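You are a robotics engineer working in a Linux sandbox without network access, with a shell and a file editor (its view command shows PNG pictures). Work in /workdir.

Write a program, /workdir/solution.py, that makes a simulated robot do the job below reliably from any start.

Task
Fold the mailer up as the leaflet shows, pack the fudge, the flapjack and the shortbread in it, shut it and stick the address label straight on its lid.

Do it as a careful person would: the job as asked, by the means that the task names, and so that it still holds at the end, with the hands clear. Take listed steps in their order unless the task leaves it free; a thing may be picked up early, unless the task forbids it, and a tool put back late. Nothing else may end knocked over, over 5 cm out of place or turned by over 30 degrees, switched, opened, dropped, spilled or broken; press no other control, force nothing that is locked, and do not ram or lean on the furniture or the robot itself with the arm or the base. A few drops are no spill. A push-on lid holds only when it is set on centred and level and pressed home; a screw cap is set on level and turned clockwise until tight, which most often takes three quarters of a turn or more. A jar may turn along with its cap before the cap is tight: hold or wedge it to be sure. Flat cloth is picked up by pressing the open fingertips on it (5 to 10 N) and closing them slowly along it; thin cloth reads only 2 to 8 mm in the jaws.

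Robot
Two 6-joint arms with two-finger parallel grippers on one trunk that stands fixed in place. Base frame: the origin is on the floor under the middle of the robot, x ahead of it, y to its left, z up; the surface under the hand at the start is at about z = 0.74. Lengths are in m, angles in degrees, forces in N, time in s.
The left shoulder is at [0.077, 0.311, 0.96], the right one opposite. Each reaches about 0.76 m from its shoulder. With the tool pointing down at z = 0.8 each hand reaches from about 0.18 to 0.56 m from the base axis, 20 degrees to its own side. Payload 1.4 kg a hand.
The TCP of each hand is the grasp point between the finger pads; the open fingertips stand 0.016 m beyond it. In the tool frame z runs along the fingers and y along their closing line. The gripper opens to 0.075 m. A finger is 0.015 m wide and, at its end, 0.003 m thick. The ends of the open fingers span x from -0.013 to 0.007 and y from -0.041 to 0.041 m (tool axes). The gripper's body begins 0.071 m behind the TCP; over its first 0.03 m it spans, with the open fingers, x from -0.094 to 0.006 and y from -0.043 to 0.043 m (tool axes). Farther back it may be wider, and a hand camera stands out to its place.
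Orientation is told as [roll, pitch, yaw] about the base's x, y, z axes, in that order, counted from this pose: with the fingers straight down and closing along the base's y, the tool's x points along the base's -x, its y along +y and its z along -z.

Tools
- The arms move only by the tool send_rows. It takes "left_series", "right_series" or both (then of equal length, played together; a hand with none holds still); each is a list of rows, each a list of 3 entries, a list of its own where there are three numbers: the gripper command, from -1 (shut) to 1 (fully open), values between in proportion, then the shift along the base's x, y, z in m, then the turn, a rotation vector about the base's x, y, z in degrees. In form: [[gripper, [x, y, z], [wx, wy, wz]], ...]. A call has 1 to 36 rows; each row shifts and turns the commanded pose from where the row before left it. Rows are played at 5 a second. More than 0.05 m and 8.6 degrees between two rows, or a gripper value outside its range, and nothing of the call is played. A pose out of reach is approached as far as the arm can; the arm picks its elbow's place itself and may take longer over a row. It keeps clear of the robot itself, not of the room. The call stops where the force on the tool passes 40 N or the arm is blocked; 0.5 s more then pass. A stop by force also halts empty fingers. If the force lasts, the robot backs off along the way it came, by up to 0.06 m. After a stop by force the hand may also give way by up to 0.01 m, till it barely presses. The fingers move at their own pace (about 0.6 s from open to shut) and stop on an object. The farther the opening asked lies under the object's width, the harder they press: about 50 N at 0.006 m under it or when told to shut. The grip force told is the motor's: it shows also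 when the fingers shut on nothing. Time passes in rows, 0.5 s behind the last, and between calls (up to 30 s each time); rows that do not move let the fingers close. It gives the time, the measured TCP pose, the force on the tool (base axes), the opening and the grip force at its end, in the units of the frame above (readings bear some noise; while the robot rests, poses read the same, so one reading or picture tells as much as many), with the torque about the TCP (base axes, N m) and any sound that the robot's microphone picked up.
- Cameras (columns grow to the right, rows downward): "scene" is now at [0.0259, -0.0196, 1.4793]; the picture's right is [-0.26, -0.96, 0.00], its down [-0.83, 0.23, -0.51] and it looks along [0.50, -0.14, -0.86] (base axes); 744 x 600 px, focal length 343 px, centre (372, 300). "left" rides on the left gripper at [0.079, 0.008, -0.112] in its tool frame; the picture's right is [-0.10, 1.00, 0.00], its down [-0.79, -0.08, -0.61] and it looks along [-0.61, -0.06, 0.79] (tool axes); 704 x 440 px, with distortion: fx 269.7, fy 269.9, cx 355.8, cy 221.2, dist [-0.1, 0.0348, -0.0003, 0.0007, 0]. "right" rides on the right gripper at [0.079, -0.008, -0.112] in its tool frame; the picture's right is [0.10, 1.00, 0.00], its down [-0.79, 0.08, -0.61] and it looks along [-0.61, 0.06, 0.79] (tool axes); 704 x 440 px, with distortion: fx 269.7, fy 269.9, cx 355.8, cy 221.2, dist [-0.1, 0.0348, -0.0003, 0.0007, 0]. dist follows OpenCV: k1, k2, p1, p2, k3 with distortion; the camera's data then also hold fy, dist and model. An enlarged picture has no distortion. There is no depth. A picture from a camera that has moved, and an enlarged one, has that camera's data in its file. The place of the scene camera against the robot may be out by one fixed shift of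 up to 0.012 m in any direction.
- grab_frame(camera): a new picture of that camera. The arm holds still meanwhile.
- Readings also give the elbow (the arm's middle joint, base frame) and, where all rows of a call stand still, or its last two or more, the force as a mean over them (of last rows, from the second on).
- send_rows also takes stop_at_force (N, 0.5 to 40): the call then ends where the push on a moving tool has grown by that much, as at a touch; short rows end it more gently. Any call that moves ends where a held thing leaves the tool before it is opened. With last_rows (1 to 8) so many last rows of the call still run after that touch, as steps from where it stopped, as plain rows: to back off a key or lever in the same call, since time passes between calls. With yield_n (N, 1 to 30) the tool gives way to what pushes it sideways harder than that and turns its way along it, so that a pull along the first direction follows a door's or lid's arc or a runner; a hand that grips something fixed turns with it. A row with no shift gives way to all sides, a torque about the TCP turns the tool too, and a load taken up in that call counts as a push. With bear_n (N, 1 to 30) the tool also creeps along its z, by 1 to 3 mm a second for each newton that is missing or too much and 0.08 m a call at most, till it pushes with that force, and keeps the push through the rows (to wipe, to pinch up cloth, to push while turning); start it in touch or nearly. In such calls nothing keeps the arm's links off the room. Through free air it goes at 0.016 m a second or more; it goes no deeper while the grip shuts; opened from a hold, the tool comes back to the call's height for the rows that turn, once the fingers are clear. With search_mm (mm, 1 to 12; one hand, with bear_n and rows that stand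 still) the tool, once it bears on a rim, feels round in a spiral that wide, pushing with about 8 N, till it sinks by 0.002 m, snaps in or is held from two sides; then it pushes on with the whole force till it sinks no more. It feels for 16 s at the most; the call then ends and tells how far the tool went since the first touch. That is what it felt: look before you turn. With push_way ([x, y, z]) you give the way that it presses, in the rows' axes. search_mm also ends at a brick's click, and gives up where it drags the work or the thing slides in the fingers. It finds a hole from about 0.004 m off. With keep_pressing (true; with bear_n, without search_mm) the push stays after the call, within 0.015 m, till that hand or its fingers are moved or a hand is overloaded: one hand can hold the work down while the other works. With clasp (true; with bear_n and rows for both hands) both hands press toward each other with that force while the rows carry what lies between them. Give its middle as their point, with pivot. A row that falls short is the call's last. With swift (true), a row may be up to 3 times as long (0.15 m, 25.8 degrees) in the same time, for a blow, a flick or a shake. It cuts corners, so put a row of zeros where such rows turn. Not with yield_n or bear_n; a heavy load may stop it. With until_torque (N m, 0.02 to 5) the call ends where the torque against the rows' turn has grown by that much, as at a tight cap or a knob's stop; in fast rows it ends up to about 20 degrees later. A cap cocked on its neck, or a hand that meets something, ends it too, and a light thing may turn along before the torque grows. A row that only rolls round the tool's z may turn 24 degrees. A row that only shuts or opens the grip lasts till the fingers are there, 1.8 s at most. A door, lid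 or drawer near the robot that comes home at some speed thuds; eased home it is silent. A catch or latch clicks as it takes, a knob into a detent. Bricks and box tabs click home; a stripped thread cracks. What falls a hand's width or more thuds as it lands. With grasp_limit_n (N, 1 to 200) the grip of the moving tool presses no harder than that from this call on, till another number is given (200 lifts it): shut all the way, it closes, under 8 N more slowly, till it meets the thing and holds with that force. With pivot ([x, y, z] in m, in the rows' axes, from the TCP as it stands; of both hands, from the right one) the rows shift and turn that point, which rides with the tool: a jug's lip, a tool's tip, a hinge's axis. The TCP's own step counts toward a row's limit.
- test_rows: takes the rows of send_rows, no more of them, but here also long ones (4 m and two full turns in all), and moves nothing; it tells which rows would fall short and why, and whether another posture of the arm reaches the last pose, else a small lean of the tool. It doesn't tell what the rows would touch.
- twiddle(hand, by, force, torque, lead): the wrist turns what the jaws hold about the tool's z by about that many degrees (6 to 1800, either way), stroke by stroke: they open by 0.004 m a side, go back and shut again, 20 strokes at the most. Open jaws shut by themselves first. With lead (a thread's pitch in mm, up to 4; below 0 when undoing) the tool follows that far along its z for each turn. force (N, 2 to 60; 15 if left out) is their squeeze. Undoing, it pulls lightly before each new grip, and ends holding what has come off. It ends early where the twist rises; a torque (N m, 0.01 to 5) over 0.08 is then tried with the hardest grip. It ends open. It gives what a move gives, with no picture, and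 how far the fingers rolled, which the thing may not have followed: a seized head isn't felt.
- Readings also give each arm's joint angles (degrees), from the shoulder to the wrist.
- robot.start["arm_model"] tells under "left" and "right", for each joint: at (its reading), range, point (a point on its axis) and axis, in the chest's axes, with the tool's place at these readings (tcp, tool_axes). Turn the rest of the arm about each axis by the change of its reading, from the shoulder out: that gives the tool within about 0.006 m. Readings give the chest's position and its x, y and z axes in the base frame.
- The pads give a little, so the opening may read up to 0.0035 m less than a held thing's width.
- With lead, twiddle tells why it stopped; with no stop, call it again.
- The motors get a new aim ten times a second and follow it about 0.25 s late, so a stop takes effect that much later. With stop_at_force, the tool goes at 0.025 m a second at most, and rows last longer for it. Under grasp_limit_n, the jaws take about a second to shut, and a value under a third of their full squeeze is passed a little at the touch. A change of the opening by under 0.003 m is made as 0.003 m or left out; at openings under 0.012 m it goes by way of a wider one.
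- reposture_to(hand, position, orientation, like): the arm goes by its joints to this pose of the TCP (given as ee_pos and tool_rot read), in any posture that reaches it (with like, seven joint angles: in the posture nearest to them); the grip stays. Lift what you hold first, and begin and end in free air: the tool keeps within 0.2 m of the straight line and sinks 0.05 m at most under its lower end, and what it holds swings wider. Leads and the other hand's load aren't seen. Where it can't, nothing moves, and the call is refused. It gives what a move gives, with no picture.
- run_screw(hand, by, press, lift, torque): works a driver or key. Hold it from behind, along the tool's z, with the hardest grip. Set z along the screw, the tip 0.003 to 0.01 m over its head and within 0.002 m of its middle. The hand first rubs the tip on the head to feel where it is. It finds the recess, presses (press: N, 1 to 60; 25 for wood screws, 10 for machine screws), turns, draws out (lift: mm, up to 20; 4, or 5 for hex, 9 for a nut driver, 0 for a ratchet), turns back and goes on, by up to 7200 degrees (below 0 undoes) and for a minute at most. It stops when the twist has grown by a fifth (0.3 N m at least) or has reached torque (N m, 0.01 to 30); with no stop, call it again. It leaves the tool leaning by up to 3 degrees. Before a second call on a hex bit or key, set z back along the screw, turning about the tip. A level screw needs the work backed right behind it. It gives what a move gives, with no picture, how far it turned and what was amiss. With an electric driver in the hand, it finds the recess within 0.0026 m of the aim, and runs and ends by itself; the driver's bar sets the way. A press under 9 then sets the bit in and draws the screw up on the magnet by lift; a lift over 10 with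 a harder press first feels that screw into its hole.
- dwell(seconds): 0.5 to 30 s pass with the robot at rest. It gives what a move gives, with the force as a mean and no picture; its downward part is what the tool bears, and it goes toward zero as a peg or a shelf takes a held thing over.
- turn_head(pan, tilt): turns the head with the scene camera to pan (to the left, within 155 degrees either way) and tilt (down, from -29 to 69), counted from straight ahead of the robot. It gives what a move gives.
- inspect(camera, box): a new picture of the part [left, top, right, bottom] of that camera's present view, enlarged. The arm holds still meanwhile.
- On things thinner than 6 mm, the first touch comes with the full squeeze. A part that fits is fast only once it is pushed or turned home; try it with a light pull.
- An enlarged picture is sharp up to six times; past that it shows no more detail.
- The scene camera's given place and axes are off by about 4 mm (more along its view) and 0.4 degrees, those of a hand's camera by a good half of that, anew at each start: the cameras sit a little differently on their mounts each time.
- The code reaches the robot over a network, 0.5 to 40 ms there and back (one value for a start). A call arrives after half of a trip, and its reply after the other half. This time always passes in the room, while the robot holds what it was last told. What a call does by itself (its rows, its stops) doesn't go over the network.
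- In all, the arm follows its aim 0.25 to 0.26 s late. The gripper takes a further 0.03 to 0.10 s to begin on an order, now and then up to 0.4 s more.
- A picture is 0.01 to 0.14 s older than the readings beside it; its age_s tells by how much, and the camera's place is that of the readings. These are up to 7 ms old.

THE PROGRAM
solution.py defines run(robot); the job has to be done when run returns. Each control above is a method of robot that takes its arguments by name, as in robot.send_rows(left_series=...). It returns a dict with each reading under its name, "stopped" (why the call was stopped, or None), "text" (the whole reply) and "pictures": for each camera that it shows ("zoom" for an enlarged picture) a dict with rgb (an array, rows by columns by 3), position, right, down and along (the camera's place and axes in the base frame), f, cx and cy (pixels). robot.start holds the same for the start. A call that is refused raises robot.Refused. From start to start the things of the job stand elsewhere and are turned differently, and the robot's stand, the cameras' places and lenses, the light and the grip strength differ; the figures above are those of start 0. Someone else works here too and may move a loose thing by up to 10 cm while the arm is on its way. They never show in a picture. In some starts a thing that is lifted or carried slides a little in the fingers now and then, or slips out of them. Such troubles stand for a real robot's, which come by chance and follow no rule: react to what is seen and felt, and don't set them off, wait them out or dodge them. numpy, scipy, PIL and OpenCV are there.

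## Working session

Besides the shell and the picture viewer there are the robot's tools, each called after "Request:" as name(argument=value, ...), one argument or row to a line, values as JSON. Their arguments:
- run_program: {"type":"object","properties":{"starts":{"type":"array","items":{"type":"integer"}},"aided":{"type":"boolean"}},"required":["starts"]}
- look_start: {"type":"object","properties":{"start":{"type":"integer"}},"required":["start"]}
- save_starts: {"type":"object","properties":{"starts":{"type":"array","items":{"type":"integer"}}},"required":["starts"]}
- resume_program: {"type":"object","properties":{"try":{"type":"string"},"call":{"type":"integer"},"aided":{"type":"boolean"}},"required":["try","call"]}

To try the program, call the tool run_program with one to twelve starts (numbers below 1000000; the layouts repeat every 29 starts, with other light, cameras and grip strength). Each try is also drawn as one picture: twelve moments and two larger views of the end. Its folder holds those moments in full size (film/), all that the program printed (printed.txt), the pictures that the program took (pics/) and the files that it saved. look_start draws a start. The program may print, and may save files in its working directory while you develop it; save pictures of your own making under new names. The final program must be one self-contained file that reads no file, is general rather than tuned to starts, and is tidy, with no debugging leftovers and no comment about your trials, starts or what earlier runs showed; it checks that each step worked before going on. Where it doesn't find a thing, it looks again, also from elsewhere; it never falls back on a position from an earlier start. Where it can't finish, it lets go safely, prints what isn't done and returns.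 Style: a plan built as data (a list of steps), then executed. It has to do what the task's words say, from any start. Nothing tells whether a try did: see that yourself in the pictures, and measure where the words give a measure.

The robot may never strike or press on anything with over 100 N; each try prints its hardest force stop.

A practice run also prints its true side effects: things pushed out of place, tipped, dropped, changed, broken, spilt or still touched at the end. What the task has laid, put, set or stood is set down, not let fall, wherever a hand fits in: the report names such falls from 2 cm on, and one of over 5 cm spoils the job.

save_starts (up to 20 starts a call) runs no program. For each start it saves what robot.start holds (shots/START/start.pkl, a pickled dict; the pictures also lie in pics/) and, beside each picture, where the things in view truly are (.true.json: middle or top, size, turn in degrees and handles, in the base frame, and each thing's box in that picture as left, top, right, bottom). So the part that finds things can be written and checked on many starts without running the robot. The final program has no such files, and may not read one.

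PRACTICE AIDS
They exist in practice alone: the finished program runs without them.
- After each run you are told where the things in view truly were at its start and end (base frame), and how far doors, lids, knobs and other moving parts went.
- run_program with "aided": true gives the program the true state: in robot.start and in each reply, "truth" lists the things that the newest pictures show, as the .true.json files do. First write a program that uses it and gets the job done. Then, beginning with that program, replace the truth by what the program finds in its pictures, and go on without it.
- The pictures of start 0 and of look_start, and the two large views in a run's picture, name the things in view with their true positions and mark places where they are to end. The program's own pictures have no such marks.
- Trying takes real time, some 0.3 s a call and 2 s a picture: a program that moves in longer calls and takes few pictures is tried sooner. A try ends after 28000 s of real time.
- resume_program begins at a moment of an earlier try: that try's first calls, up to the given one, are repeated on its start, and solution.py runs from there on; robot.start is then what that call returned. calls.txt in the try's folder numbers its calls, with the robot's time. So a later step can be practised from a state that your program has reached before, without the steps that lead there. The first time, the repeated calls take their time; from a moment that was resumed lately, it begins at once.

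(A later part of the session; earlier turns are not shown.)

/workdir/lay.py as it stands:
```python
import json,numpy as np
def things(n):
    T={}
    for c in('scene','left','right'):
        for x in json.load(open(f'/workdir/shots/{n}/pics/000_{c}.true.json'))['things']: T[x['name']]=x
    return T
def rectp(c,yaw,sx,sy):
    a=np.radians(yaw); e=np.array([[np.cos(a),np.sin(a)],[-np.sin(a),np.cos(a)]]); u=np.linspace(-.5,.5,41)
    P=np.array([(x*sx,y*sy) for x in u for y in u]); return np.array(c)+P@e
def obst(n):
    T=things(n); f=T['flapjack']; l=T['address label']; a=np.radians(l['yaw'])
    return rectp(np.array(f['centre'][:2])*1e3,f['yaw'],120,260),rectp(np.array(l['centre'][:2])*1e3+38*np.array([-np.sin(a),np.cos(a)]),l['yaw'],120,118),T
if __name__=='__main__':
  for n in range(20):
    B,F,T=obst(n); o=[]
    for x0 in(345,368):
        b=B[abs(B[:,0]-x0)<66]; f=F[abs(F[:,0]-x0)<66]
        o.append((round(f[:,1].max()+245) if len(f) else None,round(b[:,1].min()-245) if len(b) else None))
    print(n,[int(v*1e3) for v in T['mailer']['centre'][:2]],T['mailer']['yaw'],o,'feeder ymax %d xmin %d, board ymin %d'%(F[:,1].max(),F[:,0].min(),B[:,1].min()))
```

```bash
cd /workdir && cat lr; cat mall; sed -n 1,200p mock.py
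```

```text
#!/bin/bash
# lr RUN: the raise_front strokes
for d in /workdir/runs/$1*; do /workdir/lf $(basename $d) 'fit|find_|park|withdraw|^cal|stand_aside|hover' | sed -E 's/tip_front://; s/\]\[[^]]*\] F/] F/' | awk '/saved 01/{print;exit} !/w7[345]\.[0-9]\/0/||/nudge/' | cut -c1-90; done
#!/bin/bash
cd /workdir; OMP_NUM_THREADS=1 python3 mock.py 0 1 2 3 4 5 6 7 8 9 >/tmp/m1 2>&1 & OMP_NUM_THREADS=1 python3 mock.py 10 11 12 13 14 15 16 17 18 19 >/tmp/m2 2>&1; wait; cat /tmp/m1 /tmp/m2 | cut -c1-${1:-330}
"""mock.py [layouts ...]: dry run of solution.py without vision; prints limits that are near"""
import sys,pickle,json,os
sys.path.insert(0,'/workdir')
from lay import things
os.makedirs('/tmp/mock',exist_ok=True); os.chdir('/tmp/mock')
exec(compile(open('/workdir/solution.py').read(),'solution.py','exec')); exec(open('/workdir/geo.py').read())
SRC=open('/workdir/solution.py').read().split('\n')
class Mock:
    class Refused(Exception): pass
    def __init__(s):
        s.start=pickle.load(open('/workdir/shots/0/start.pkl','rb')); s.st=dict(s.start); s.st['clock']=0; s.st['left_grasp_force']=s.st['right_grasp_force']=50; s.w={'left':75,'right':75}; s.seen={}; s.k9=0
        s.P={h:Arm(h,s.st).read for h in SIDE}
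    def send_rows(s,left_series=None,right_series=None,**k):
        W={h:x for h,x in(('left',left_series),('right',right_series)) if x}; w=s.seen.setdefault(s.tag,{})
        def low(k,v,lim):
            if v<lim: w[k]=min(w.get(k,1e9),round(v))
        n=len(next(iter(W.values()))); s.st['clock']+=.5+.2*n
        for i in range(n):
            for h,rows in W.items():
                g,d,r=rows[i]; p,R=s.P[h]; p=p+np.array(d)*1e3; R=Rw(r)@R; s.P[h]=p,R; s.w[h]=wd=(g+1)*37.5
                j,m,_,_=arm_shape(h,p,R); low(h[0]+' reach',m,13); low(h[0]+' plate',plate(h,p,R,wd),2); low(h[0]+' table',table(h,p,R,wd),-25-40*s.tag.startswith('tip_f'))
                for q in range(6): low(h[0]+' j%d'%(q+1),min(j[q]-JOINT_RANGE[q,0],JOINT_RANGE[q,1]-j[q]),-.2)
                S=spheres(h,p,R,wd)-740*Z
                for nm,(mid,way,size) in s.obst.items():
                    if nm!='feeder' and s.tag.split(':')[0] in('pick','draw_near','pack','settle'): continue
                    if nm=='feeder' and s.tag.split(':')[0] in('peel_label','settle'): continue
                    d=np.c_[abs((S-mid)@np.c_[way,cross(Z,way)])-size[:2]/2,S[:,2]-size[2]]
                    low(h[0]+' '+nm,(np.linalg.norm(np.maximum(d,0),axis=1)+np.minimum(d.max(1),0)-SP[:,4]).min(),2)
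            low('gap',gap((*s.P['left'],s.w['left']),(*s.P['right'],s.w['right'])),14)
        fn=s.tag.split(':')[0]
        for h in W: s.st[h+'_gripper_width']=max(s.w[h],48 if fn in('pick','pack') or fn=='settle' and s.st[h+'_gripper_width']==.048 else 64 if fn=='tip_front' and s.w[h]<50 else 9 if fn=='latch' and h not in globals()['g'].grips else 2)/1e3
        s.k9+=k.get('grasp_limit_n')==13; s.st['text']=''; s.st['heard']='click, click' if fn=='latch' and k.get('grasp_limit_n')==13 else None; return dict(s.st)
    def dwell(s,**k): return dict(s.st)
    turn_head=reposture_to=dwell
def fnd(t,z=None):
    a=t['yaw']+(90 if 'label' in t['name'] else 0); return Found(np.array(t['centre'])*1e3,V(cos(a),sin(a),0),0)
class Dry(Dev):
    def move(s,paths,*a,**k):
        f=sys._getframe(1); s.robot.r.tag='%s:%d'%(f.f_code.co_name,f.f_lineno); Job.move(s,paths,*a,**k)
        if f.f_code.co_name=='nudge': s.by=f.f_locals['by']
        for h,a in s.arm.items(): a.read=bent(h,a.aim.tcp(),a.aim.R,a.torques(a.aim)/GEARS)
        if f.f_code.co_name=='pick' and a is not None and s.now('left').point[2]<8: p,R=s.arm['left'].read; s.arm['left'].read=p+(8-s.now('left').point[2])*Z,R
    def look(s,guesses=({},),**k): s.box.update(guesses[0]); return 1
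    def look_down(s,*a,**k): pass
    def save(s,n):
        if n in('02','04','05','08','11'): s.note.append('%s y%.0f'%(n,s.box['y']))
    def calibrate(s): pass
    def label_in_jaws(s): return 0,0
    def packed(s,name): s.pk=not getattr(s,'pk',True); return s.pk
    def label_on_lid(s): s.lb=getattr(s,'lb',0)+1; return Found(V(20,0,70),Y,0) if s.lb>1 else None
    def scene(s): pass
    zoom=hand_view=lambda s,*a:None
    def find_blank(s,**k):
        m=T['mailer']; s.box=s.box or dict(FLAT,x=m['centre'][0]*1e3,y=m['centre'][1]*1e3,yaw=m['yaw']); return 1
    def nudge(s):
        s.by=None; Job.nudge(s); b=s.by-10*Y if s.by[1]>0 else s.by/2; s.shift(b); s.note.append('NUDGE%s room%.0f'%(b[:2],s.room(s.outline(),s.box['x'],s.box['y'],s.box['yaw'])))
    def draw_near(s,w): Job.draw_near(s,w); s.note.append('HOOK'); T['shortbread']['centre'][0]-=.06
    def best_pinch(s,f):
        r=Job.best_pinch(s,f)
        if sys._getframe(1).f_code.co_name!='cost': s.note.append('%s %.0f'%r)
        return r
    def grip_front(s,*a):
        if sys._getframe(1).f_code.co_name=='draw_in': s.note.append('grip%s'%(a,))
        Job.grip_front(s,*a)
    def waypoint(s,a,b):
        v=Job.waypoint(s,a,b); P=s.outline(); r=[s.room(P,*(p+u*(q-p))) for p,q in((a,v),(v,b)) for u in np.linspace(0,1,6)]
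        if min(r)<2: s.note.append('room %.0f/%.0f/%.0f'%(r[0],min(r),r[-1]))
        return v
find_sweet=lambda v,name,*a:fnd(T[name])
find_label=lambda v,*a:fnd(T['address label'])
print=lambda *a,_p=print,**k:None if str(a[0]).startswith('The label') else _p(*a,**k)
for n in map(int,sys.argv[1:]):
    T=things(n); m=Mock(); g=Dry(Spy(m)); g.note=[]; l=fnd(T['address label']); f=fnd(T['flapjack'])
    m.obst={'feeder':(l.middle+38*l.way,l.way,FEEDER),'board':(f.middle,f.way,V(120,260,8)),'sweets':(f.middle,f.way,V(90,222,24))}
    steps(g,0); print(n,'%.0fs'%m.st['clock'],'; '.join(g.note))
    o=['%s %s'%(k,' '.join('%s=%d'%kv for kv in w.items())) for k,w in m.seen.items() if w]
    if o: print('    ',' | '.join(o))
```

```bash
cd /workdir && ./mk && python3 mock.py 10 11 2 5 0 8 | cut -c1-260
```

```text
10 66s ('right', 40, 0) -7; NUDGE[ 7.5 25. ] room11; ('right', 70, 0) 6
11 66s ('left', 40, 0) -14; NUDGE[12. 40.] room27; ('right', 70, 0) 8
2 66s ('right', 70, 0) 2; NUDGE[  0. -30.] room38; ('right', 70, 0) 9
5 56s ('right', -40, 0) 12
0 79s ('right', 40, 0) -11; NUDGE[  0. -30.] room52; ('right', 40, 0) -2; NUDGE[  0. -30.] room51; ('right', 40, 0) 5
8 66s ('left', -70, 0) -14; NUDGE[-12.  40.] room24; ('left', 70, 0) 7
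```

Request:
run_program(
  starts=[10,11,2,5],
  aided=true,
)

```text
start 10: the program ran to its end; ended at 137 s after 98 calls; force stops 0; side effects: none; picture: runs/092_start10/film.png
truly, at the start (base frame, m): mailer middle [0.353, 0.026, 0.741], turned -94.0 degrees; fudge middle [0.323, 0.333, 0.756], turned -92.0 degrees; mailer inside top [0.357, 0.026, 0.743], turned -94.0 degrees; flapjack middle [0.41, 0.334, 0.756], turned -89.0 degrees; shortbread middle [0.497, 0.336, 0.756], turned -86.0 degrees; address label middle [0.333, -0.325, 0.815], turned -107.0 degrees; mailer front wall middle [0.258, 0.032, 0.741], turned to 0.0 degrees (shut 90.0, open 0.0); mailer right front ear middle [0.25, -0.09, 0.741], turned to -0.0 degrees (shut 90.0, open 0.0); mailer right outer wall middle [0.344, -0.107, 0.741], turned to 0.0 degrees (shut 90.0, open 0.0); mailer right wall top middle [0.341, -0.145, 0.741], turned to 0.0 degrees (shut 90.0, open 0.0); mailer left front ear middle [0.267, 0.155, 0.741], turned to -0.0 degrees (shut 90.0, open 0.0); mailer back wall middle [0.449, 0.019, 0.741], turned to -0.0 degrees (shut 90.0, open 0.0); mailer right inner wall middle [0.339, -0.182, 0.741], turned to 0.0 degrees (shut 90.0, open 0.0); mailer right back ear middle [0.439, -0.103, 0.741], turned to 0.0 degrees (shut 90.0, open 0.0); orange t-shirt middle [0.321, 0.561, 0.751], its own corners (two of the hem, then the upper outer ends) [[0.44, 0.585, 0.753], [0.438, 0.52, 0.749], [0.352, 0.491, 0.749], [0.353, 0.634, 0.751]], the middle of its top edge [0.446, 0.564, 0.748], 27% lying open; mailer left outer wall middle [0.362, 0.159, 0.741], turned to 0.0 degrees (shut 90.0, open 0.0)
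truly, at the end (base frame, m): mailer middle [0.369, 0.021, 0.742], turned -92.0 degrees; fudge middle [0.323, 0.333, 0.756], turned -92.0 degrees; mailer inside top [0.373, 0.021, 0.743], turned -92.0 degrees; flapjack middle [0.41, 0.334, 0.756], turned -89.0 degrees; address label middle [0.333, -0.325, 0.815], turned -107.0 degrees; mailer front wall middle [0.283, 0.024, 0.764], turned to 41.9 degrees (shut 90.0, open 0.0); mailer left front ear middle [0.288, 0.147, 0.764], turned to 0.0 degrees (shut 90.0, open 0.0); mailer left outer wall middle [0.374, 0.154, 0.742], turned to 0.1 degrees (shut 90.0, open 0.0); mailer left wall top middle [0.376, 0.192, 0.742], turned to 0.0 degrees (shut 90.0, open 0.0); mailer right front ear middle [0.279, -0.098, 0.764], turned to 0.1 degrees (shut 90.0, open 0.0); mailer left inner wall middle [0.377, 0.229, 0.742], turned to 0.0 degrees (shut 90.0, open 0.0); label feeder middle [0.37, -0.336, 0.777], turned -107.0 degrees; mailer left back ear middle [0.469, 0.14, 0.742], turned to 0.0 degrees (shut 90.0, open 0.0); mailer back wall middle [0.466, 0.017, 0.742], turned to -0.0 degrees (shut 90.0, open 0.0); mailer right outer wall middle [0.364, -0.112, 0.742], turned to 0.1 degrees (shut 90.0, open 0.0); mailer right wall top middle [0.363, -0.15, 0.742], turned to -0.0 degrees (shut 90.0, open 0.0)
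truly, parts that move: mailer front wall turns from 90 (shut) to 0 (open) degrees: 0 at the start, -0.1 to 85.1 on the way, 41.9 at the end; mailer right front ear turns from 90 (shut) to 0 (open) degrees: -0 at the start, -0 to 0.1 on the way, 0.1 at the end; mailer right outer wall turns from 90 (shut) to 0 (open) degrees: 0 at the start, 0 to 0.3 on the way, 0.1 at the end; mailer right wall top turns from 90 (shut) to 0 (open) degrees: 0 at the start, 0 to 0 on the way, -0 at the end; mailer left front ear turns from 90 (shut) to 0 (open) degrees: -0 at the start, -0 to -0 on the way, 0 at the end; mailer back wall turns from 90 (shut) to 0 (open) degrees: -0 at the start, -0.3 to 1.7 on the way, -0 at the end; mailer right inner wall turns from 90 (shut) to 0 (open) degrees: 0 at the start, 0 to 0 on the way, 0 at the end; mailer right back ear turns from 90 (shut) to 0 (open) degrees: 0 at the start, 0 to 0.1 on the way, 0.1 at the end

start 11: the program ran to its end; ended at 99 s after 76 calls; force stops 0; side effects: none; picture: runs/092_start11/film.png
truly, at the start (base frame, m): mailer middle [0.342, -0.106, 0.741], turned -85.0 degrees; fudge middle [0.335, 0.254, 0.756], turned -86.0 degrees; mailer inside top [0.346, -0.106, 0.743], turned -85.0 degrees; flapjack middle [0.422, 0.264, 0.756], turned -83.0 degrees; shortbread middle [0.508, 0.275, 0.756], turned -80.0 degrees; address label middle [0.362, -0.491, 0.815], turned -59.0 degrees; orange t-shirt middle [0.321, 0.461, 0.751], its own corners (two of the hem, then the upper outer ends) [[0.44, 0.485, 0.753], [0.438, 0.42, 0.749], [0.352, 0.391, 0.749], [0.353, 0.534, 0.751]], the middle of its top edge [0.446, 0.464, 0.748], 27% lying open; mailer front wall middle [0.246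, -0.114, 0.741], turned to 0.0 degrees (shut 90.0, open 0.0); mailer right front ear middle [0.257, -0.236, 0.741], turned to -0.0 degrees (shut 90.0, open 0.0); mailer right outer wall middle [0.352, -0.239, 0.741], turned to 0.0 degrees (shut 90.0, open 0.0); mailer right wall top middle [0.355, -0.277, 0.741], turned to 0.0 degrees (shut 90.0, open 0.0); mailer back wall middle [0.438, -0.099, 0.741], turned to -0.0 degrees (shut 90.0, open 0.0); mailer right back ear middle [0.446, -0.221, 0.741], turned to 0.0 degrees (shut 90.0, open 0.0); mailer right inner wall middle [0.358, -0.314, 0.741], turned to 0.0 degrees (shut 90.0, open 0.0); mailer left front ear middle [0.237, 0.008, 0.741], turned to -0.0 degrees (shut 90.0, open 0.0); mailer left outer wall middle [0.331, 0.026, 0.741], turned to 0.0 degrees (shut 90.0, open 0.0)
truly, at the end (base frame, m): mailer middle [0.397, -0.1, 0.742], turned -85.0 degrees; fudge middle [0.335, 0.254, 0.756], turned -86.0 degrees; mailer inside top [0.401, -0.1, 0.743], turned -85.0 degrees; flapjack middle [0.422, 0.264, 0.756], turned -83.0 degrees; shortbread middle [0.508, 0.275, 0.756], turned -80.0 degrees; address label middle [0.362, -0.491, 0.815], turned -59.0 degrees; mailer front wall middle [0.312, -0.107, 0.765], turned to 44.4 degrees (shut 90.0, open 0.0); mailer right front ear middle [0.322, -0.229, 0.765], turned to 0.1 degrees (shut 90.0, open 0.0); mailer right outer wall middle [0.408, -0.233, 0.742], turned to 0.1 degrees (shut 90.0, open 0.0); mailer right wall top middle [0.411, -0.27, 0.742], turned to 0.0 degrees (shut 90.0, open 0.0); mailer left front ear middle [0.303, 0.015, 0.765], turned to 0.0 degrees (shut 90.0, open 0.0); mailer right inner wall middle [0.414, -0.308, 0.742], turned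 to 0.0 degrees (shut 90.0, open 0.0); mailer right back ear middle [0.501, -0.215, 0.742], turned to 0.0 degrees (shut 90.0, open 0.0); mailer back wall middle [0.493, -0.093, 0.742], turned to -0.0 degrees (shut 90.0, open 0.0); orange t-shirt middle [0.321, 0.461, 0.751], its own corners (two of the hem, then the upper outer ends) [[0.44, 0.485, 0.753], [0.438, 0.42, 0.749], [0.352, 0.391, 0.749], [0.353, 0.534, 0.751]], the middle of its top edge [0.446, 0.464, 0.748], 27% lying open; mailer left outer wall middle [0.387, 0.032, 0.742], turned to 0.0 degrees (shut 90.0, open 0.0)
truly, parts that move: mailer front wall turns from 90 (shut) to 0 (open) degrees: 0 at the start, -0.1 to 89.4 on the way, 44.4 at the end; mailer right front ear turns from 90 (shut) to 0 (open) degrees: -0 at the start, -0 to 0.1 on the way, 0.1 at the end; mailer right outer wall turns from 90 (shut) to 0 (open) degrees: 0 at the start, 0 to 0.4 on the way, 0.1 at the end; mailer right wall top turns from 90 (shut) to 0 (open) degrees: 0 at the start, 0 to 0 on the way, 0 at the end; mailer back wall turns from 90 (shut) to 0 (open) degrees: -0 at the start, -0.3 to 0.9 on the way, -0 at the end; mailer right back ear turns from 90 (shut) to 0 (open) degrees: 0 at the start, 0 to 0 on the way, 0 at the end; mailer right inner wall turns from 90 (shut) to 0 (open) degrees: 0 at the start, 0 to 0 on the way, 0 at the end; mailer left front ear turns from 90 (shut) to 0 (open) degrees: -0 at the start, -0 to -0 on the way, 0 at the end

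start 2: the program ran to its end; ended at 120 s after 89 calls; force stops 0; side effects: none; picture: runs/092_start2/film.png
truly, at the start (base frame, m): mailer middle [0.441, -0.147, 0.741], turned -88.0 degrees; fudge middle [0.406, 0.218, 0.756], turned -101.0 degrees; mailer inside top [0.445, -0.147, 0.743], turned -88.0 degrees; flapjack middle [0.493, 0.206, 0.756], turned -98.0 degrees; shortbread middle [0.579, 0.194, 0.756], turned -95.0 degrees; address label middle [0.461, -0.51, 0.815], turned -57.0 degrees; mailer front wall middle [0.346, -0.15, 0.741], turned to 0.0 degrees (shut 90.0, open 0.0); mailer right front ear middle [0.351, -0.273, 0.741], turned to -0.0 degrees (shut 90.0, open 0.0); mailer right outer wall middle [0.446, -0.28, 0.741], turned to 0.0 degrees (shut 90.0, open 0.0); mailer right wall top middle [0.447, -0.318, 0.741], turned to 0.0 degrees (shut 90.0, open 0.0); mailer left front ear middle [0.342, -0.028, 0.741], turned to -0.0 degrees (shut 90.0, open 0.0); mailer right inner wall middle [0.449, -0.355, 0.741], turned to 0.0 degrees (shut 90.0, open 0.0); orange t-shirt middle [0.42, 0.411, 0.751], its own corners (two of the hem, then the upper outer ends) [[0.54, 0.435, 0.753], [0.538, 0.37, 0.749], [0.452, 0.341, 0.749], [0.453, 0.484, 0.751]], the middle of its top edge [0.546, 0.414, 0.748], 27% lying open; mailer back wall middle [0.537, -0.144, 0.741], turned to -0.0 degrees (shut 90.0, open 0.0); mailer right back ear middle [0.54, -0.266, 0.741], turned to 0.0 degrees (shut 90.0, open 0.0); mailer left outer wall middle [0.437, -0.014, 0.741], turned to 0.0 degrees (shut 90.0, open 0.0)
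truly, at the end (base frame, m): mailer middle [0.392, -0.146, 0.742], turned -90.0 degrees; fudge middle [0.406, 0.218, 0.756], turned -101.0 degrees; mailer inside top [0.396, -0.146, 0.743], turned -90.0 degrees; flapjack middle [0.493, 0.206, 0.756], turned -98.0 degrees; shortbread middle [0.579, 0.194, 0.756], turned -95.0 degrees; address label middle [0.461, -0.51, 0.815], turned -57.0 degrees; mailer right front ear middle [0.302, -0.268, 0.76], turned to 0.1 degrees (shut 90.0, open 0.0); mailer front wall middle [0.302, -0.145, 0.76], turned to 33.6 degrees (shut 90.0, open 0.0); mailer right outer wall middle [0.391, -0.279, 0.742], turned to 0.6 degrees (shut 90.0, open 0.0); mailer right wall top middle [0.391, -0.317, 0.742], turned to -0.1 degrees (shut 90.0, open 0.0); mailer right inner wall middle [0.39, -0.354, 0.743], turned to -0.1 degrees (shut 90.0, open 0.0); mailer left front ear middle [0.304, -0.023, 0.76], turned to 0.1 degrees (shut 90.0, open 0.0); mailer right back ear middle [0.486, -0.269, 0.742], turned to 0.1 degrees (shut 90.0, open 0.0); mailer back wall middle [0.488, -0.147, 0.742], turned to -0.0 degrees (shut 90.0, open 0.0); mailer left outer wall middle [0.393, -0.013, 0.742], turned to 0.2 degrees (shut 90.0, open 0.0); orange t-shirt middle [0.42, 0.411, 0.751], its own corners (two of the hem, then the upper outer ends) [[0.54, 0.435, 0.753], [0.538, 0.37, 0.749], [0.452, 0.341, 0.749], [0.453, 0.484, 0.751]], the middle of its top edge [0.546, 0.414, 0.748], 27% lying open
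truly, parts that move: mailer front wall turns from 90 (shut) to 0 (open) degrees: 0 at the start, 0 to 70.4 on the way, 33.6 at the end; mailer right front ear turns from 90 (shut) to 0 (open) degrees: -0 at the start, -0 to 0.1 on the way, 0.1 at the end; mailer right outer wall turns from 90 (shut) to 0 (open) degrees: 0 at the start, 0 to 0.6 on the way, 0.6 at the end; mailer right wall top turns from 90 (shut) to 0 (open) degrees: 0 at the start, -0.1 to 0 on the way, -0.1 at the end; mailer left front ear turns from 90 (shut) to 0 (open) degrees: -0 at the start, -0 to 0.1 on the way, 0.1 at the end; mailer right inner wall turns from 90 (shut) to 0 (open) degrees: 0 at the start, -0.1 to 0 on the way, -0.1 at the end; mailer back wall turns from 90 (shut) to 0 (open) degrees: -0 at the start, -0.5 to -0 on the way, -0 at the end; mailer right back ear turns from 90 (shut) to 0 (open) degrees: 0 at the start, 0 to 0.1 on the way, 0.1 at the end

start 5: the program ran to its end; ended at 114 s after 85 calls; force stops 0; side effects: none; picture: runs/092_start5/film.png
truly, at the start (base frame, m): mailer middle [0.383, -0.176, 0.741], turned -106.0 degrees; fudge middle [0.341, 0.196, 0.756], turned -85.0 degrees; mailer inside top [0.387, -0.177, 0.743], turned -106.0 degrees; flapjack middle [0.428, 0.209, 0.756], turned -82.0 degrees; shortbread middle [0.514, 0.221, 0.756], turned -79.0 degrees; address label middle [0.402, -0.502, 0.815], turned -90.0 degrees; mailer right outer wall middle [0.347, -0.304, 0.741], turned to 0.0 degrees (shut 90.0, open 0.0); mailer back wall middle [0.476, -0.203, 0.741], turned to -0.0 degrees (shut 90.0, open 0.0); mailer front wall middle [0.291, -0.15, 0.741], turned to 0.0 degrees (shut 90.0, open 0.0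); mailer right back ear middle [0.441, -0.32, 0.741], turned to 0.0 degrees (shut 90.0, open 0.0); mailer right wall top middle [0.336, -0.34, 0.741], turned to 0.0 degrees (shut 90.0, open 0.0); mailer right front ear middle [0.258, -0.268, 0.741], turned to -0.0 degrees (shut 90.0, open 0.0); orange t-shirt middle [0.32, 0.411, 0.751], its own corners (two of the hem, then the upper outer ends) [[0.44, 0.435, 0.753], [0.438, 0.37, 0.749], [0.352, 0.341, 0.749], [0.353, 0.484, 0.751]], the middle of its top edge [0.446, 0.414, 0.748], 27% lying open; mailer right inner wall middle [0.326, -0.376, 0.741], turned to 0.0 degrees (shut 90.0, open 0.0); mailer left outer wall middle [0.42, -0.048, 0.741], turned to 0.0 degrees (shut 90.0, open 0.0); mailer lid middle [0.566, -0.228, 0.741], turned to -0.0 degrees (shut 90.0, open 0.0)
truly, at the end (base frame, m): mailer middle [0.37, -0.174, 0.742], turned -106.0 degrees; fudge middle [0.341, 0.196, 0.756], turned -85.0 degrees; mailer inside top [0.374, -0.175, 0.743], turned -106.0 degrees; flapjack middle [0.428, 0.209, 0.756], turned -82.0 degrees; shortbread middle [0.514, 0.221, 0.756], turned -79.0 degrees; address label middle [0.402, -0.502, 0.815], turned -90.0 degrees; mailer front wall middle [0.288, -0.15, 0.766], turned to 45.0 degrees (shut 90.0, open 0.0); mailer right front ear middle [0.254, -0.268, 0.765], turned to 0.0 degrees (shut 90.0, open 0.0); mailer left front ear middle [0.323, -0.032, 0.765], turned to -0.0 degrees (shut 90.0, open 0.0); mailer right outer wall middle [0.333, -0.301, 0.742], turned to 0.4 degrees (shut 90.0, open 0.0); mailer right wall top middle [0.322, -0.338, 0.742], turned to -0.1 degrees (shut 90.0, open 0.0); mailer left outer wall middle [0.407, -0.046, 0.742], turned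 to 0.1 degrees (shut 90.0, open 0.0); orange t-shirt middle [0.32, 0.411, 0.751], its own corners (two of the hem, then the upper outer ends) [[0.44, 0.435, 0.753], [0.438, 0.37, 0.749], [0.352, 0.341, 0.749], [0.353, 0.484, 0.751]], the middle of its top edge [0.446, 0.414, 0.748], 27% lying open; mailer back wall middle [0.462, -0.201, 0.742], turned to -0.0 degrees (shut 90.0, open 0.0); mailer right inner wall middle [0.312, -0.374, 0.742], turned to -0.1 degrees (shut 90.0, open 0.0); mailer right back ear middle [0.427, -0.318, 0.742], turned to 0.0 degrees (shut 90.0, open 0.0)
truly, parts that move: mailer right outer wall turns from 90 (shut) to 0 (open) degrees: 0 at the start, 0 to 0.8 on the way, 0.4 at the end; mailer back wall turns from 90 (shut) to 0 (open) degrees: -0 at the start, -0.9 to 1 on the way, -0 at the end; mailer front wall turns from 90 (shut) to 0 (open) degrees: 0 at the start, 0 to 90.7 on the way, 45 at the end; mailer right back ear turns from 90 (shut) to 0 (open) degrees: 0 at the start, 0 to 0 on the way, 0 at the end; mailer right wall top turns from 90 (shut) to 0 (open) degrees: 0 at the start, -0.1 to 0 on the way, -0.1 at the end; mailer right front ear turns from 90 (shut) to 0 (open) degrees: -0 at the start, -0 to -0 on the way, 0 at the end; mailer right inner wall turns from 90 (shut) to 0 (open) degrees: 0 at the start, -0.1 to 0 on the way, -0.1 at the end; mailer left outer wall turns from 90 (shut) to 0 (open) degrees: 0 at the start, 0 to 0.2 on the way, 0.1 at the end
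```

```bash
cd /workdir && ./lr 092 | grep -v "^cal" | cut -c1-100
```

```text
/workdir/runs/092_start10
== saved 00 at call 31 28s M(353 26 0|-94) 
34 32s nudge:968 l [2 1.6 4.7] F[-1 -2 3] w74.7/0 M(353 26 0|-94) 
35 35s nudge:969 l [-3.2 -2.2 5.2] F[-3 -5 4] w74.7/0 M(379 19 1|-94) 
36 36s nudge:970 l [-2 0.2 -2.7] F[-3 -5 -2] w74.7/0 M(379 19 1|-94) 
40 44s nudge:968 l [1.1 0.5 2.4] F[0 1 3] w75.0/0 M(379 19 1|-94) 
41 47s nudge:969 l [4.9 -2.6 1.3] F[-5 -3 5] w75.0/0 M(377 -5 0|-91) 
42 49s nudge:970 l [3.4 -1.2 0.8] F[-1 0 -2] w75.0/0 M(376 -6 1|-91) 
46 56s nudge:968 r [0.9 -0.5 0.4] F[0 2 2] w74.7/0 M(376 -6 1|-91) 
47 60s nudge:969 r [-7.6 -1 1.1] F[0 2 2] w74.7/0 M(379 19 0|-93) 
48 61s nudge:970 r [-0.5 -0.5 -0.9] F[-2 2 -2] w74.7/0 M(379 19 0|-93) 
60 76s 1007 l [-0.1 -5.7 -0.5] F[-2 -2 17] w61.4/12 M(377 19 1|-93) 
61 79s 1010 l [-2.1 -9.3 0.8] F[1 -6 17] w61.2/11 M(377 19 0|-93) front=14
62 81s 1010 l [-2.7 -9.4 1.6] F[0 -5 16] w61.2/11 M(377 19 0|-93) front=20
63 83s 1010 l [-3.4 -9.3 2.6] F[0 -4 16] w61.2/12 M(377 19 0|-93) front=26
64 85s 1010 l [-3.6 -9 3.7] F[0 -4 14] w61.2/11 M(377 19 0|-93) front=33
65 86s 1010 l [-3.2 -9.1 4.8] F[0 -3 14] w61.2/11 M(377 19 0|-93) front=41
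71 95s 1007 l [0.3 -1.5 -0.2] F[1 1 18] w64.4/16 M(375 20 1|-92) front=12
72 97s 1010 l [-2.5 -5 2.2] F[0 -2 14] w63.5/12 M(375 20 0|-92) front=53
78 106s 1007 l [-0.9 -2.3 -0.2] F[0 0 16] w62.3/14 M(374 20 1|-92) front=18
79 109s 1010 l [-3.7 -4.5 2.6] F[1 0 14] w60.5/13 M(373 20 0|-92) front=59
86 119s 1007 l [-1.3 -2.7 -0.2] F[2 -1 20] w61.4/10 M(372 20 1|-92) front=20
87 121s 1010 l [-3.8 -4.6 2.4] F[-2 -4 15] w60.0/11 M(372 20 0|-92) front=61
93 130s 1007 l [-1.6 -2 -0.6] F[1 0 19] w60.5/8 M(371 20 1|-92) front=24
94 STOP stopped in row 9 (left hand): the held thing left the tool; the comman
95 133s 1010 l [-4 3.6 -3.6] F[-4 -2 18] w43.0/0 M(370 21 0|-92) front=85
== saved 01 at call 98 137s M(369 21 1|-92) front=42
/workdir/runs/092_start11
== saved 00 at call 31 27s M(342 -106 0|-85) 
34 32s nudge:968 r [3.1 2.1 2.9] F[1 0 2] w74.9/0 M(342 -106 0|-85) 
35 35s nudge:969 r [3.6 -2.4 4.1] F[1 -4 3] w74.9/0 M(404 -99 1|-85) 
36 36s nudge:970 r [1 1.7 -2.8] F[1 -5 -2] w74.9/0 M(404 -99 1|-85) 
46 49s 1007 r [-0.3 -4.2 -2 ] F[1 -2 15] w65.3/9 M(402 -99 1|-86) 
47 51s 1010 r [1 -6.7 -1.8] F[0 -4 13] w65.3/9 M(402 -99 0|-86) front=15
48 53s 1010 r [1.1 -7.4 -1.2] F[1 -5 14] w65.3/9 M(402 -99 0|-86) front=20
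49 55s 1010 r [1.3 -7.6 -0.7] F[0 -4 14] w65.3/9 M(402 -99 0|-86) front=26
50 58s 1010 r [1.2 -7.3 0.1] F[-1 -1 13] w65.0/15 M(402 -99 0|-86) front=33
51 59s 1010 r [1.1 -7.2 0.8] F[1 -2 14] w65.0/15 M(402 -99 0|-86) front=45
57 68s 1007 r [0.4 -3.1 -2.1] F[-2 -2 17] w64.0/16 M(401 -100 1|-86) front=14
58 70s 1010 r [1.4 -5.8 1.3] F[0 -1 14] w62.9/10 M(401 -100 0|-86) front=58
64 79s 1007 r [0.2 -3.9 -2.2] F[0 -1 18] w61.1/15 M(399 -99 1|-86) front=22
65 83s 1010 r [1.8 -4.8 2.3] F[1 -2 15] w56.9/9 M(399 -99 0|-86) front=68
71 92s 1007 r [-1.6 -0.6 -2.1] F[3 -3 16] w51.5/3 M(398 -99 1|-86) front=38
72 STOP stopped in row 6 (right hand): the held thing left the tool; the comma
73 95s 1010 r [2.2 -0.3 -2.1] F[3 -6 18] w43.7/0 M(398 -100 0|-85) 
== saved 01 at call 76 99s M(397 -100 1|-85) front=44
/workdir/runs/092_start2
== saved 00 at call 31 28s M(441 -147 0|-88) 
34 32s nudge:968 r [-0.5 0.9 2.9] F[1 -2 3] w75.0/0 M(441 -147 0|-88) 
35 36s nudge:969 r [-0.2 1.1 -1.8] F[2 7 7] w74.8/0 M(402 -148 0|-89) 
36 37s nudge:970 r [0.1 -2.1 -1.6] F[1 0 -3] w75.0/0 M(402 -148 0|-89) 
46 49s 1007 r [2 -5.8 -2.7] F[1 -7 15] w72.0/14 M(401 -148 1|-89) 
47 51s 1010 r [0.7 5 -4.8] F[0 0 10] w44.7/0 M(399 -147 1|-89) 
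53 60s 1007 r [1.8 -5 -2.7] F[1 -6 16] w68.5/11 M(399 -148 1|-89) 
54 63s 1010 r [0.7 2.2 -4.6] F[0 -2 11] w42.8/0 M(396 -147 1|-90) 
60 71s 1007 r [0.6 -2.5 -2.6] F[-2 -2 16] w64.5/10 M(395 -146 1|-90) 
61 74s 1010 r [0.8 -6.1 -1.8] F[0 -5 14] w64.3/9 M(395 -146 0|-90) front=15
62 76s 1010 r [1.2 -6.5 -1.4] F[-1 -3 14] w64.3/10 M(395 -146 0|-90) front=20
63 78s 1010 r [1.2 -6.6 -0.6] F[0 -5 14] w64.3/10 M(395 -146 0|-90) front=25
64 80s 1010 r [1.4 -6.8 0.1] F[0 -4 14] w64.3/9 M(395 -146 0|-90) front=32
65 81s 1010 r [1.3 -6.7 1.7] F[0 -1 12] w64.3/9 M(395 -146 0|-90) front=44
71 90s 1007 r [0.5 -1 -2.1] F[1 -1 17] w63.8/11 M(395 -146 1|-90) front=14
72 93s 1010 r [1.3 -5 0.7] F[0 0 14] w62.8/14 M(395 -146 0|-90) front=59
78 102s 1007 r [0.2 -6.4 -1.7] F[0 -2 17] w62.2/13 M(393 -146 1|-90) front=15
79 104s 1010 r [0.6 -6.9 1.8] F[0 0 13] w61.9/12 M(393 -146 0|-90) front=59
84 111s 1002 r [-0.3 -1.6 -2.1] F[1 -1 17] w75.0/1 M(393 -146 1|-90) front=24
85 113s 1007 r [-0.4 -2.9 -1.8] F[0 -1 16] w60.3/14 M(391 -146 1|-90) front=24
86 116s 1010 r [0.4 -5.4 1.6] F[1 -1 14] w56.5/9 M(391 -146 0|-90) front=70
== saved 01 at call 89 120s M(392 -146 1|-90) front=34
/workdir/runs/092_start5
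== saved 00 at call 31 29s M(383 -176 0|-106) 
40 39s 1007 r [2.2 -3.6 -0.5] F[0 -1 17] w65.8/11 M(381 -176 1|-106) 
41 41s 1010 r [2.1 -6.1 0 ] F[0 -5 16] w65.8/10 M(381 -176 0|-106) front=14
42 43s 1010 r [1.9 -6.2 0.5] F[-1 -3 15] w65.8/10 M(381 -176 0|-106) front=19
43 46s 1010 r [2.1 -6.1 1.1] F[-2 -4 14] w65.8/10 M(381 -176 0|-106) front=25
44 47s 1010 r [2.3 -6.4 2.4] F[-2 -3 16] w65.0/13 M(381 -176 0|-106) front=32
45 49s 1010 r [1.7 -6 3.7] F[-1 0 15] w65.0/13 M(381 -176 0|-106) front=45
51 58s 1007 r [2.7 -1.6 -0.3] F[1 0 18] w64.5/9 M(380 -175 1|-106) front=14
52 61s 1010 r [2 -4.2 3.7] F[-2 0 16] w62.9/10 M(380 -175 0|-106) front=59
58 70s 1007 r [3.5 -5.1 0.3] F[0 -1 18] w62.4/14 M(377 -174 2|-106 t1) front=13
59 72s 1010 r [2.2 -5.7 5.3] F[-1 -6 16] w62.4/13 M(377 -174 0|-106) front=56
65 82s 1007 r [1.4 -3.4 -0.1] F[0 -2 18] w61.9/9 M(375 -174 1|-106) front=19
66 84s 1010 r [0.8 -3.5 4 ] F[-2 0 15] w60.6/12 M(375 -174 0|-106) front=64
71 92s 1002 r [2.2 -2.5 0.2] F[-1 1 17] w74.6/1 M(375 -174 1|-106) front=21
72 93s 1007 r [2.5 -4.8 0.3] F[0 -1 17] w61.1/10 M(373 -173 1|-107) front=21
73 96s 1010 r [1.4 -5.1 4.1] F[-2 0 14] w60.1/11 M(372 -173 0|-107) front=66
80 106s 1007 r [1.2 0.7 -0.2] F[0 -2 18] w53.0/3 M(370 -172 1|-107) front=36
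81 STOP stopped in row 4 (right hand): the held thing left the tool; the comma
82 110s 1010 r [1.8 0.8 0.6] F[-1 1 16] w42.6/0 M(370 -174 0|-106) 
== saved 01 at call 85 114s M(370 -174 1|-106) front=45
```

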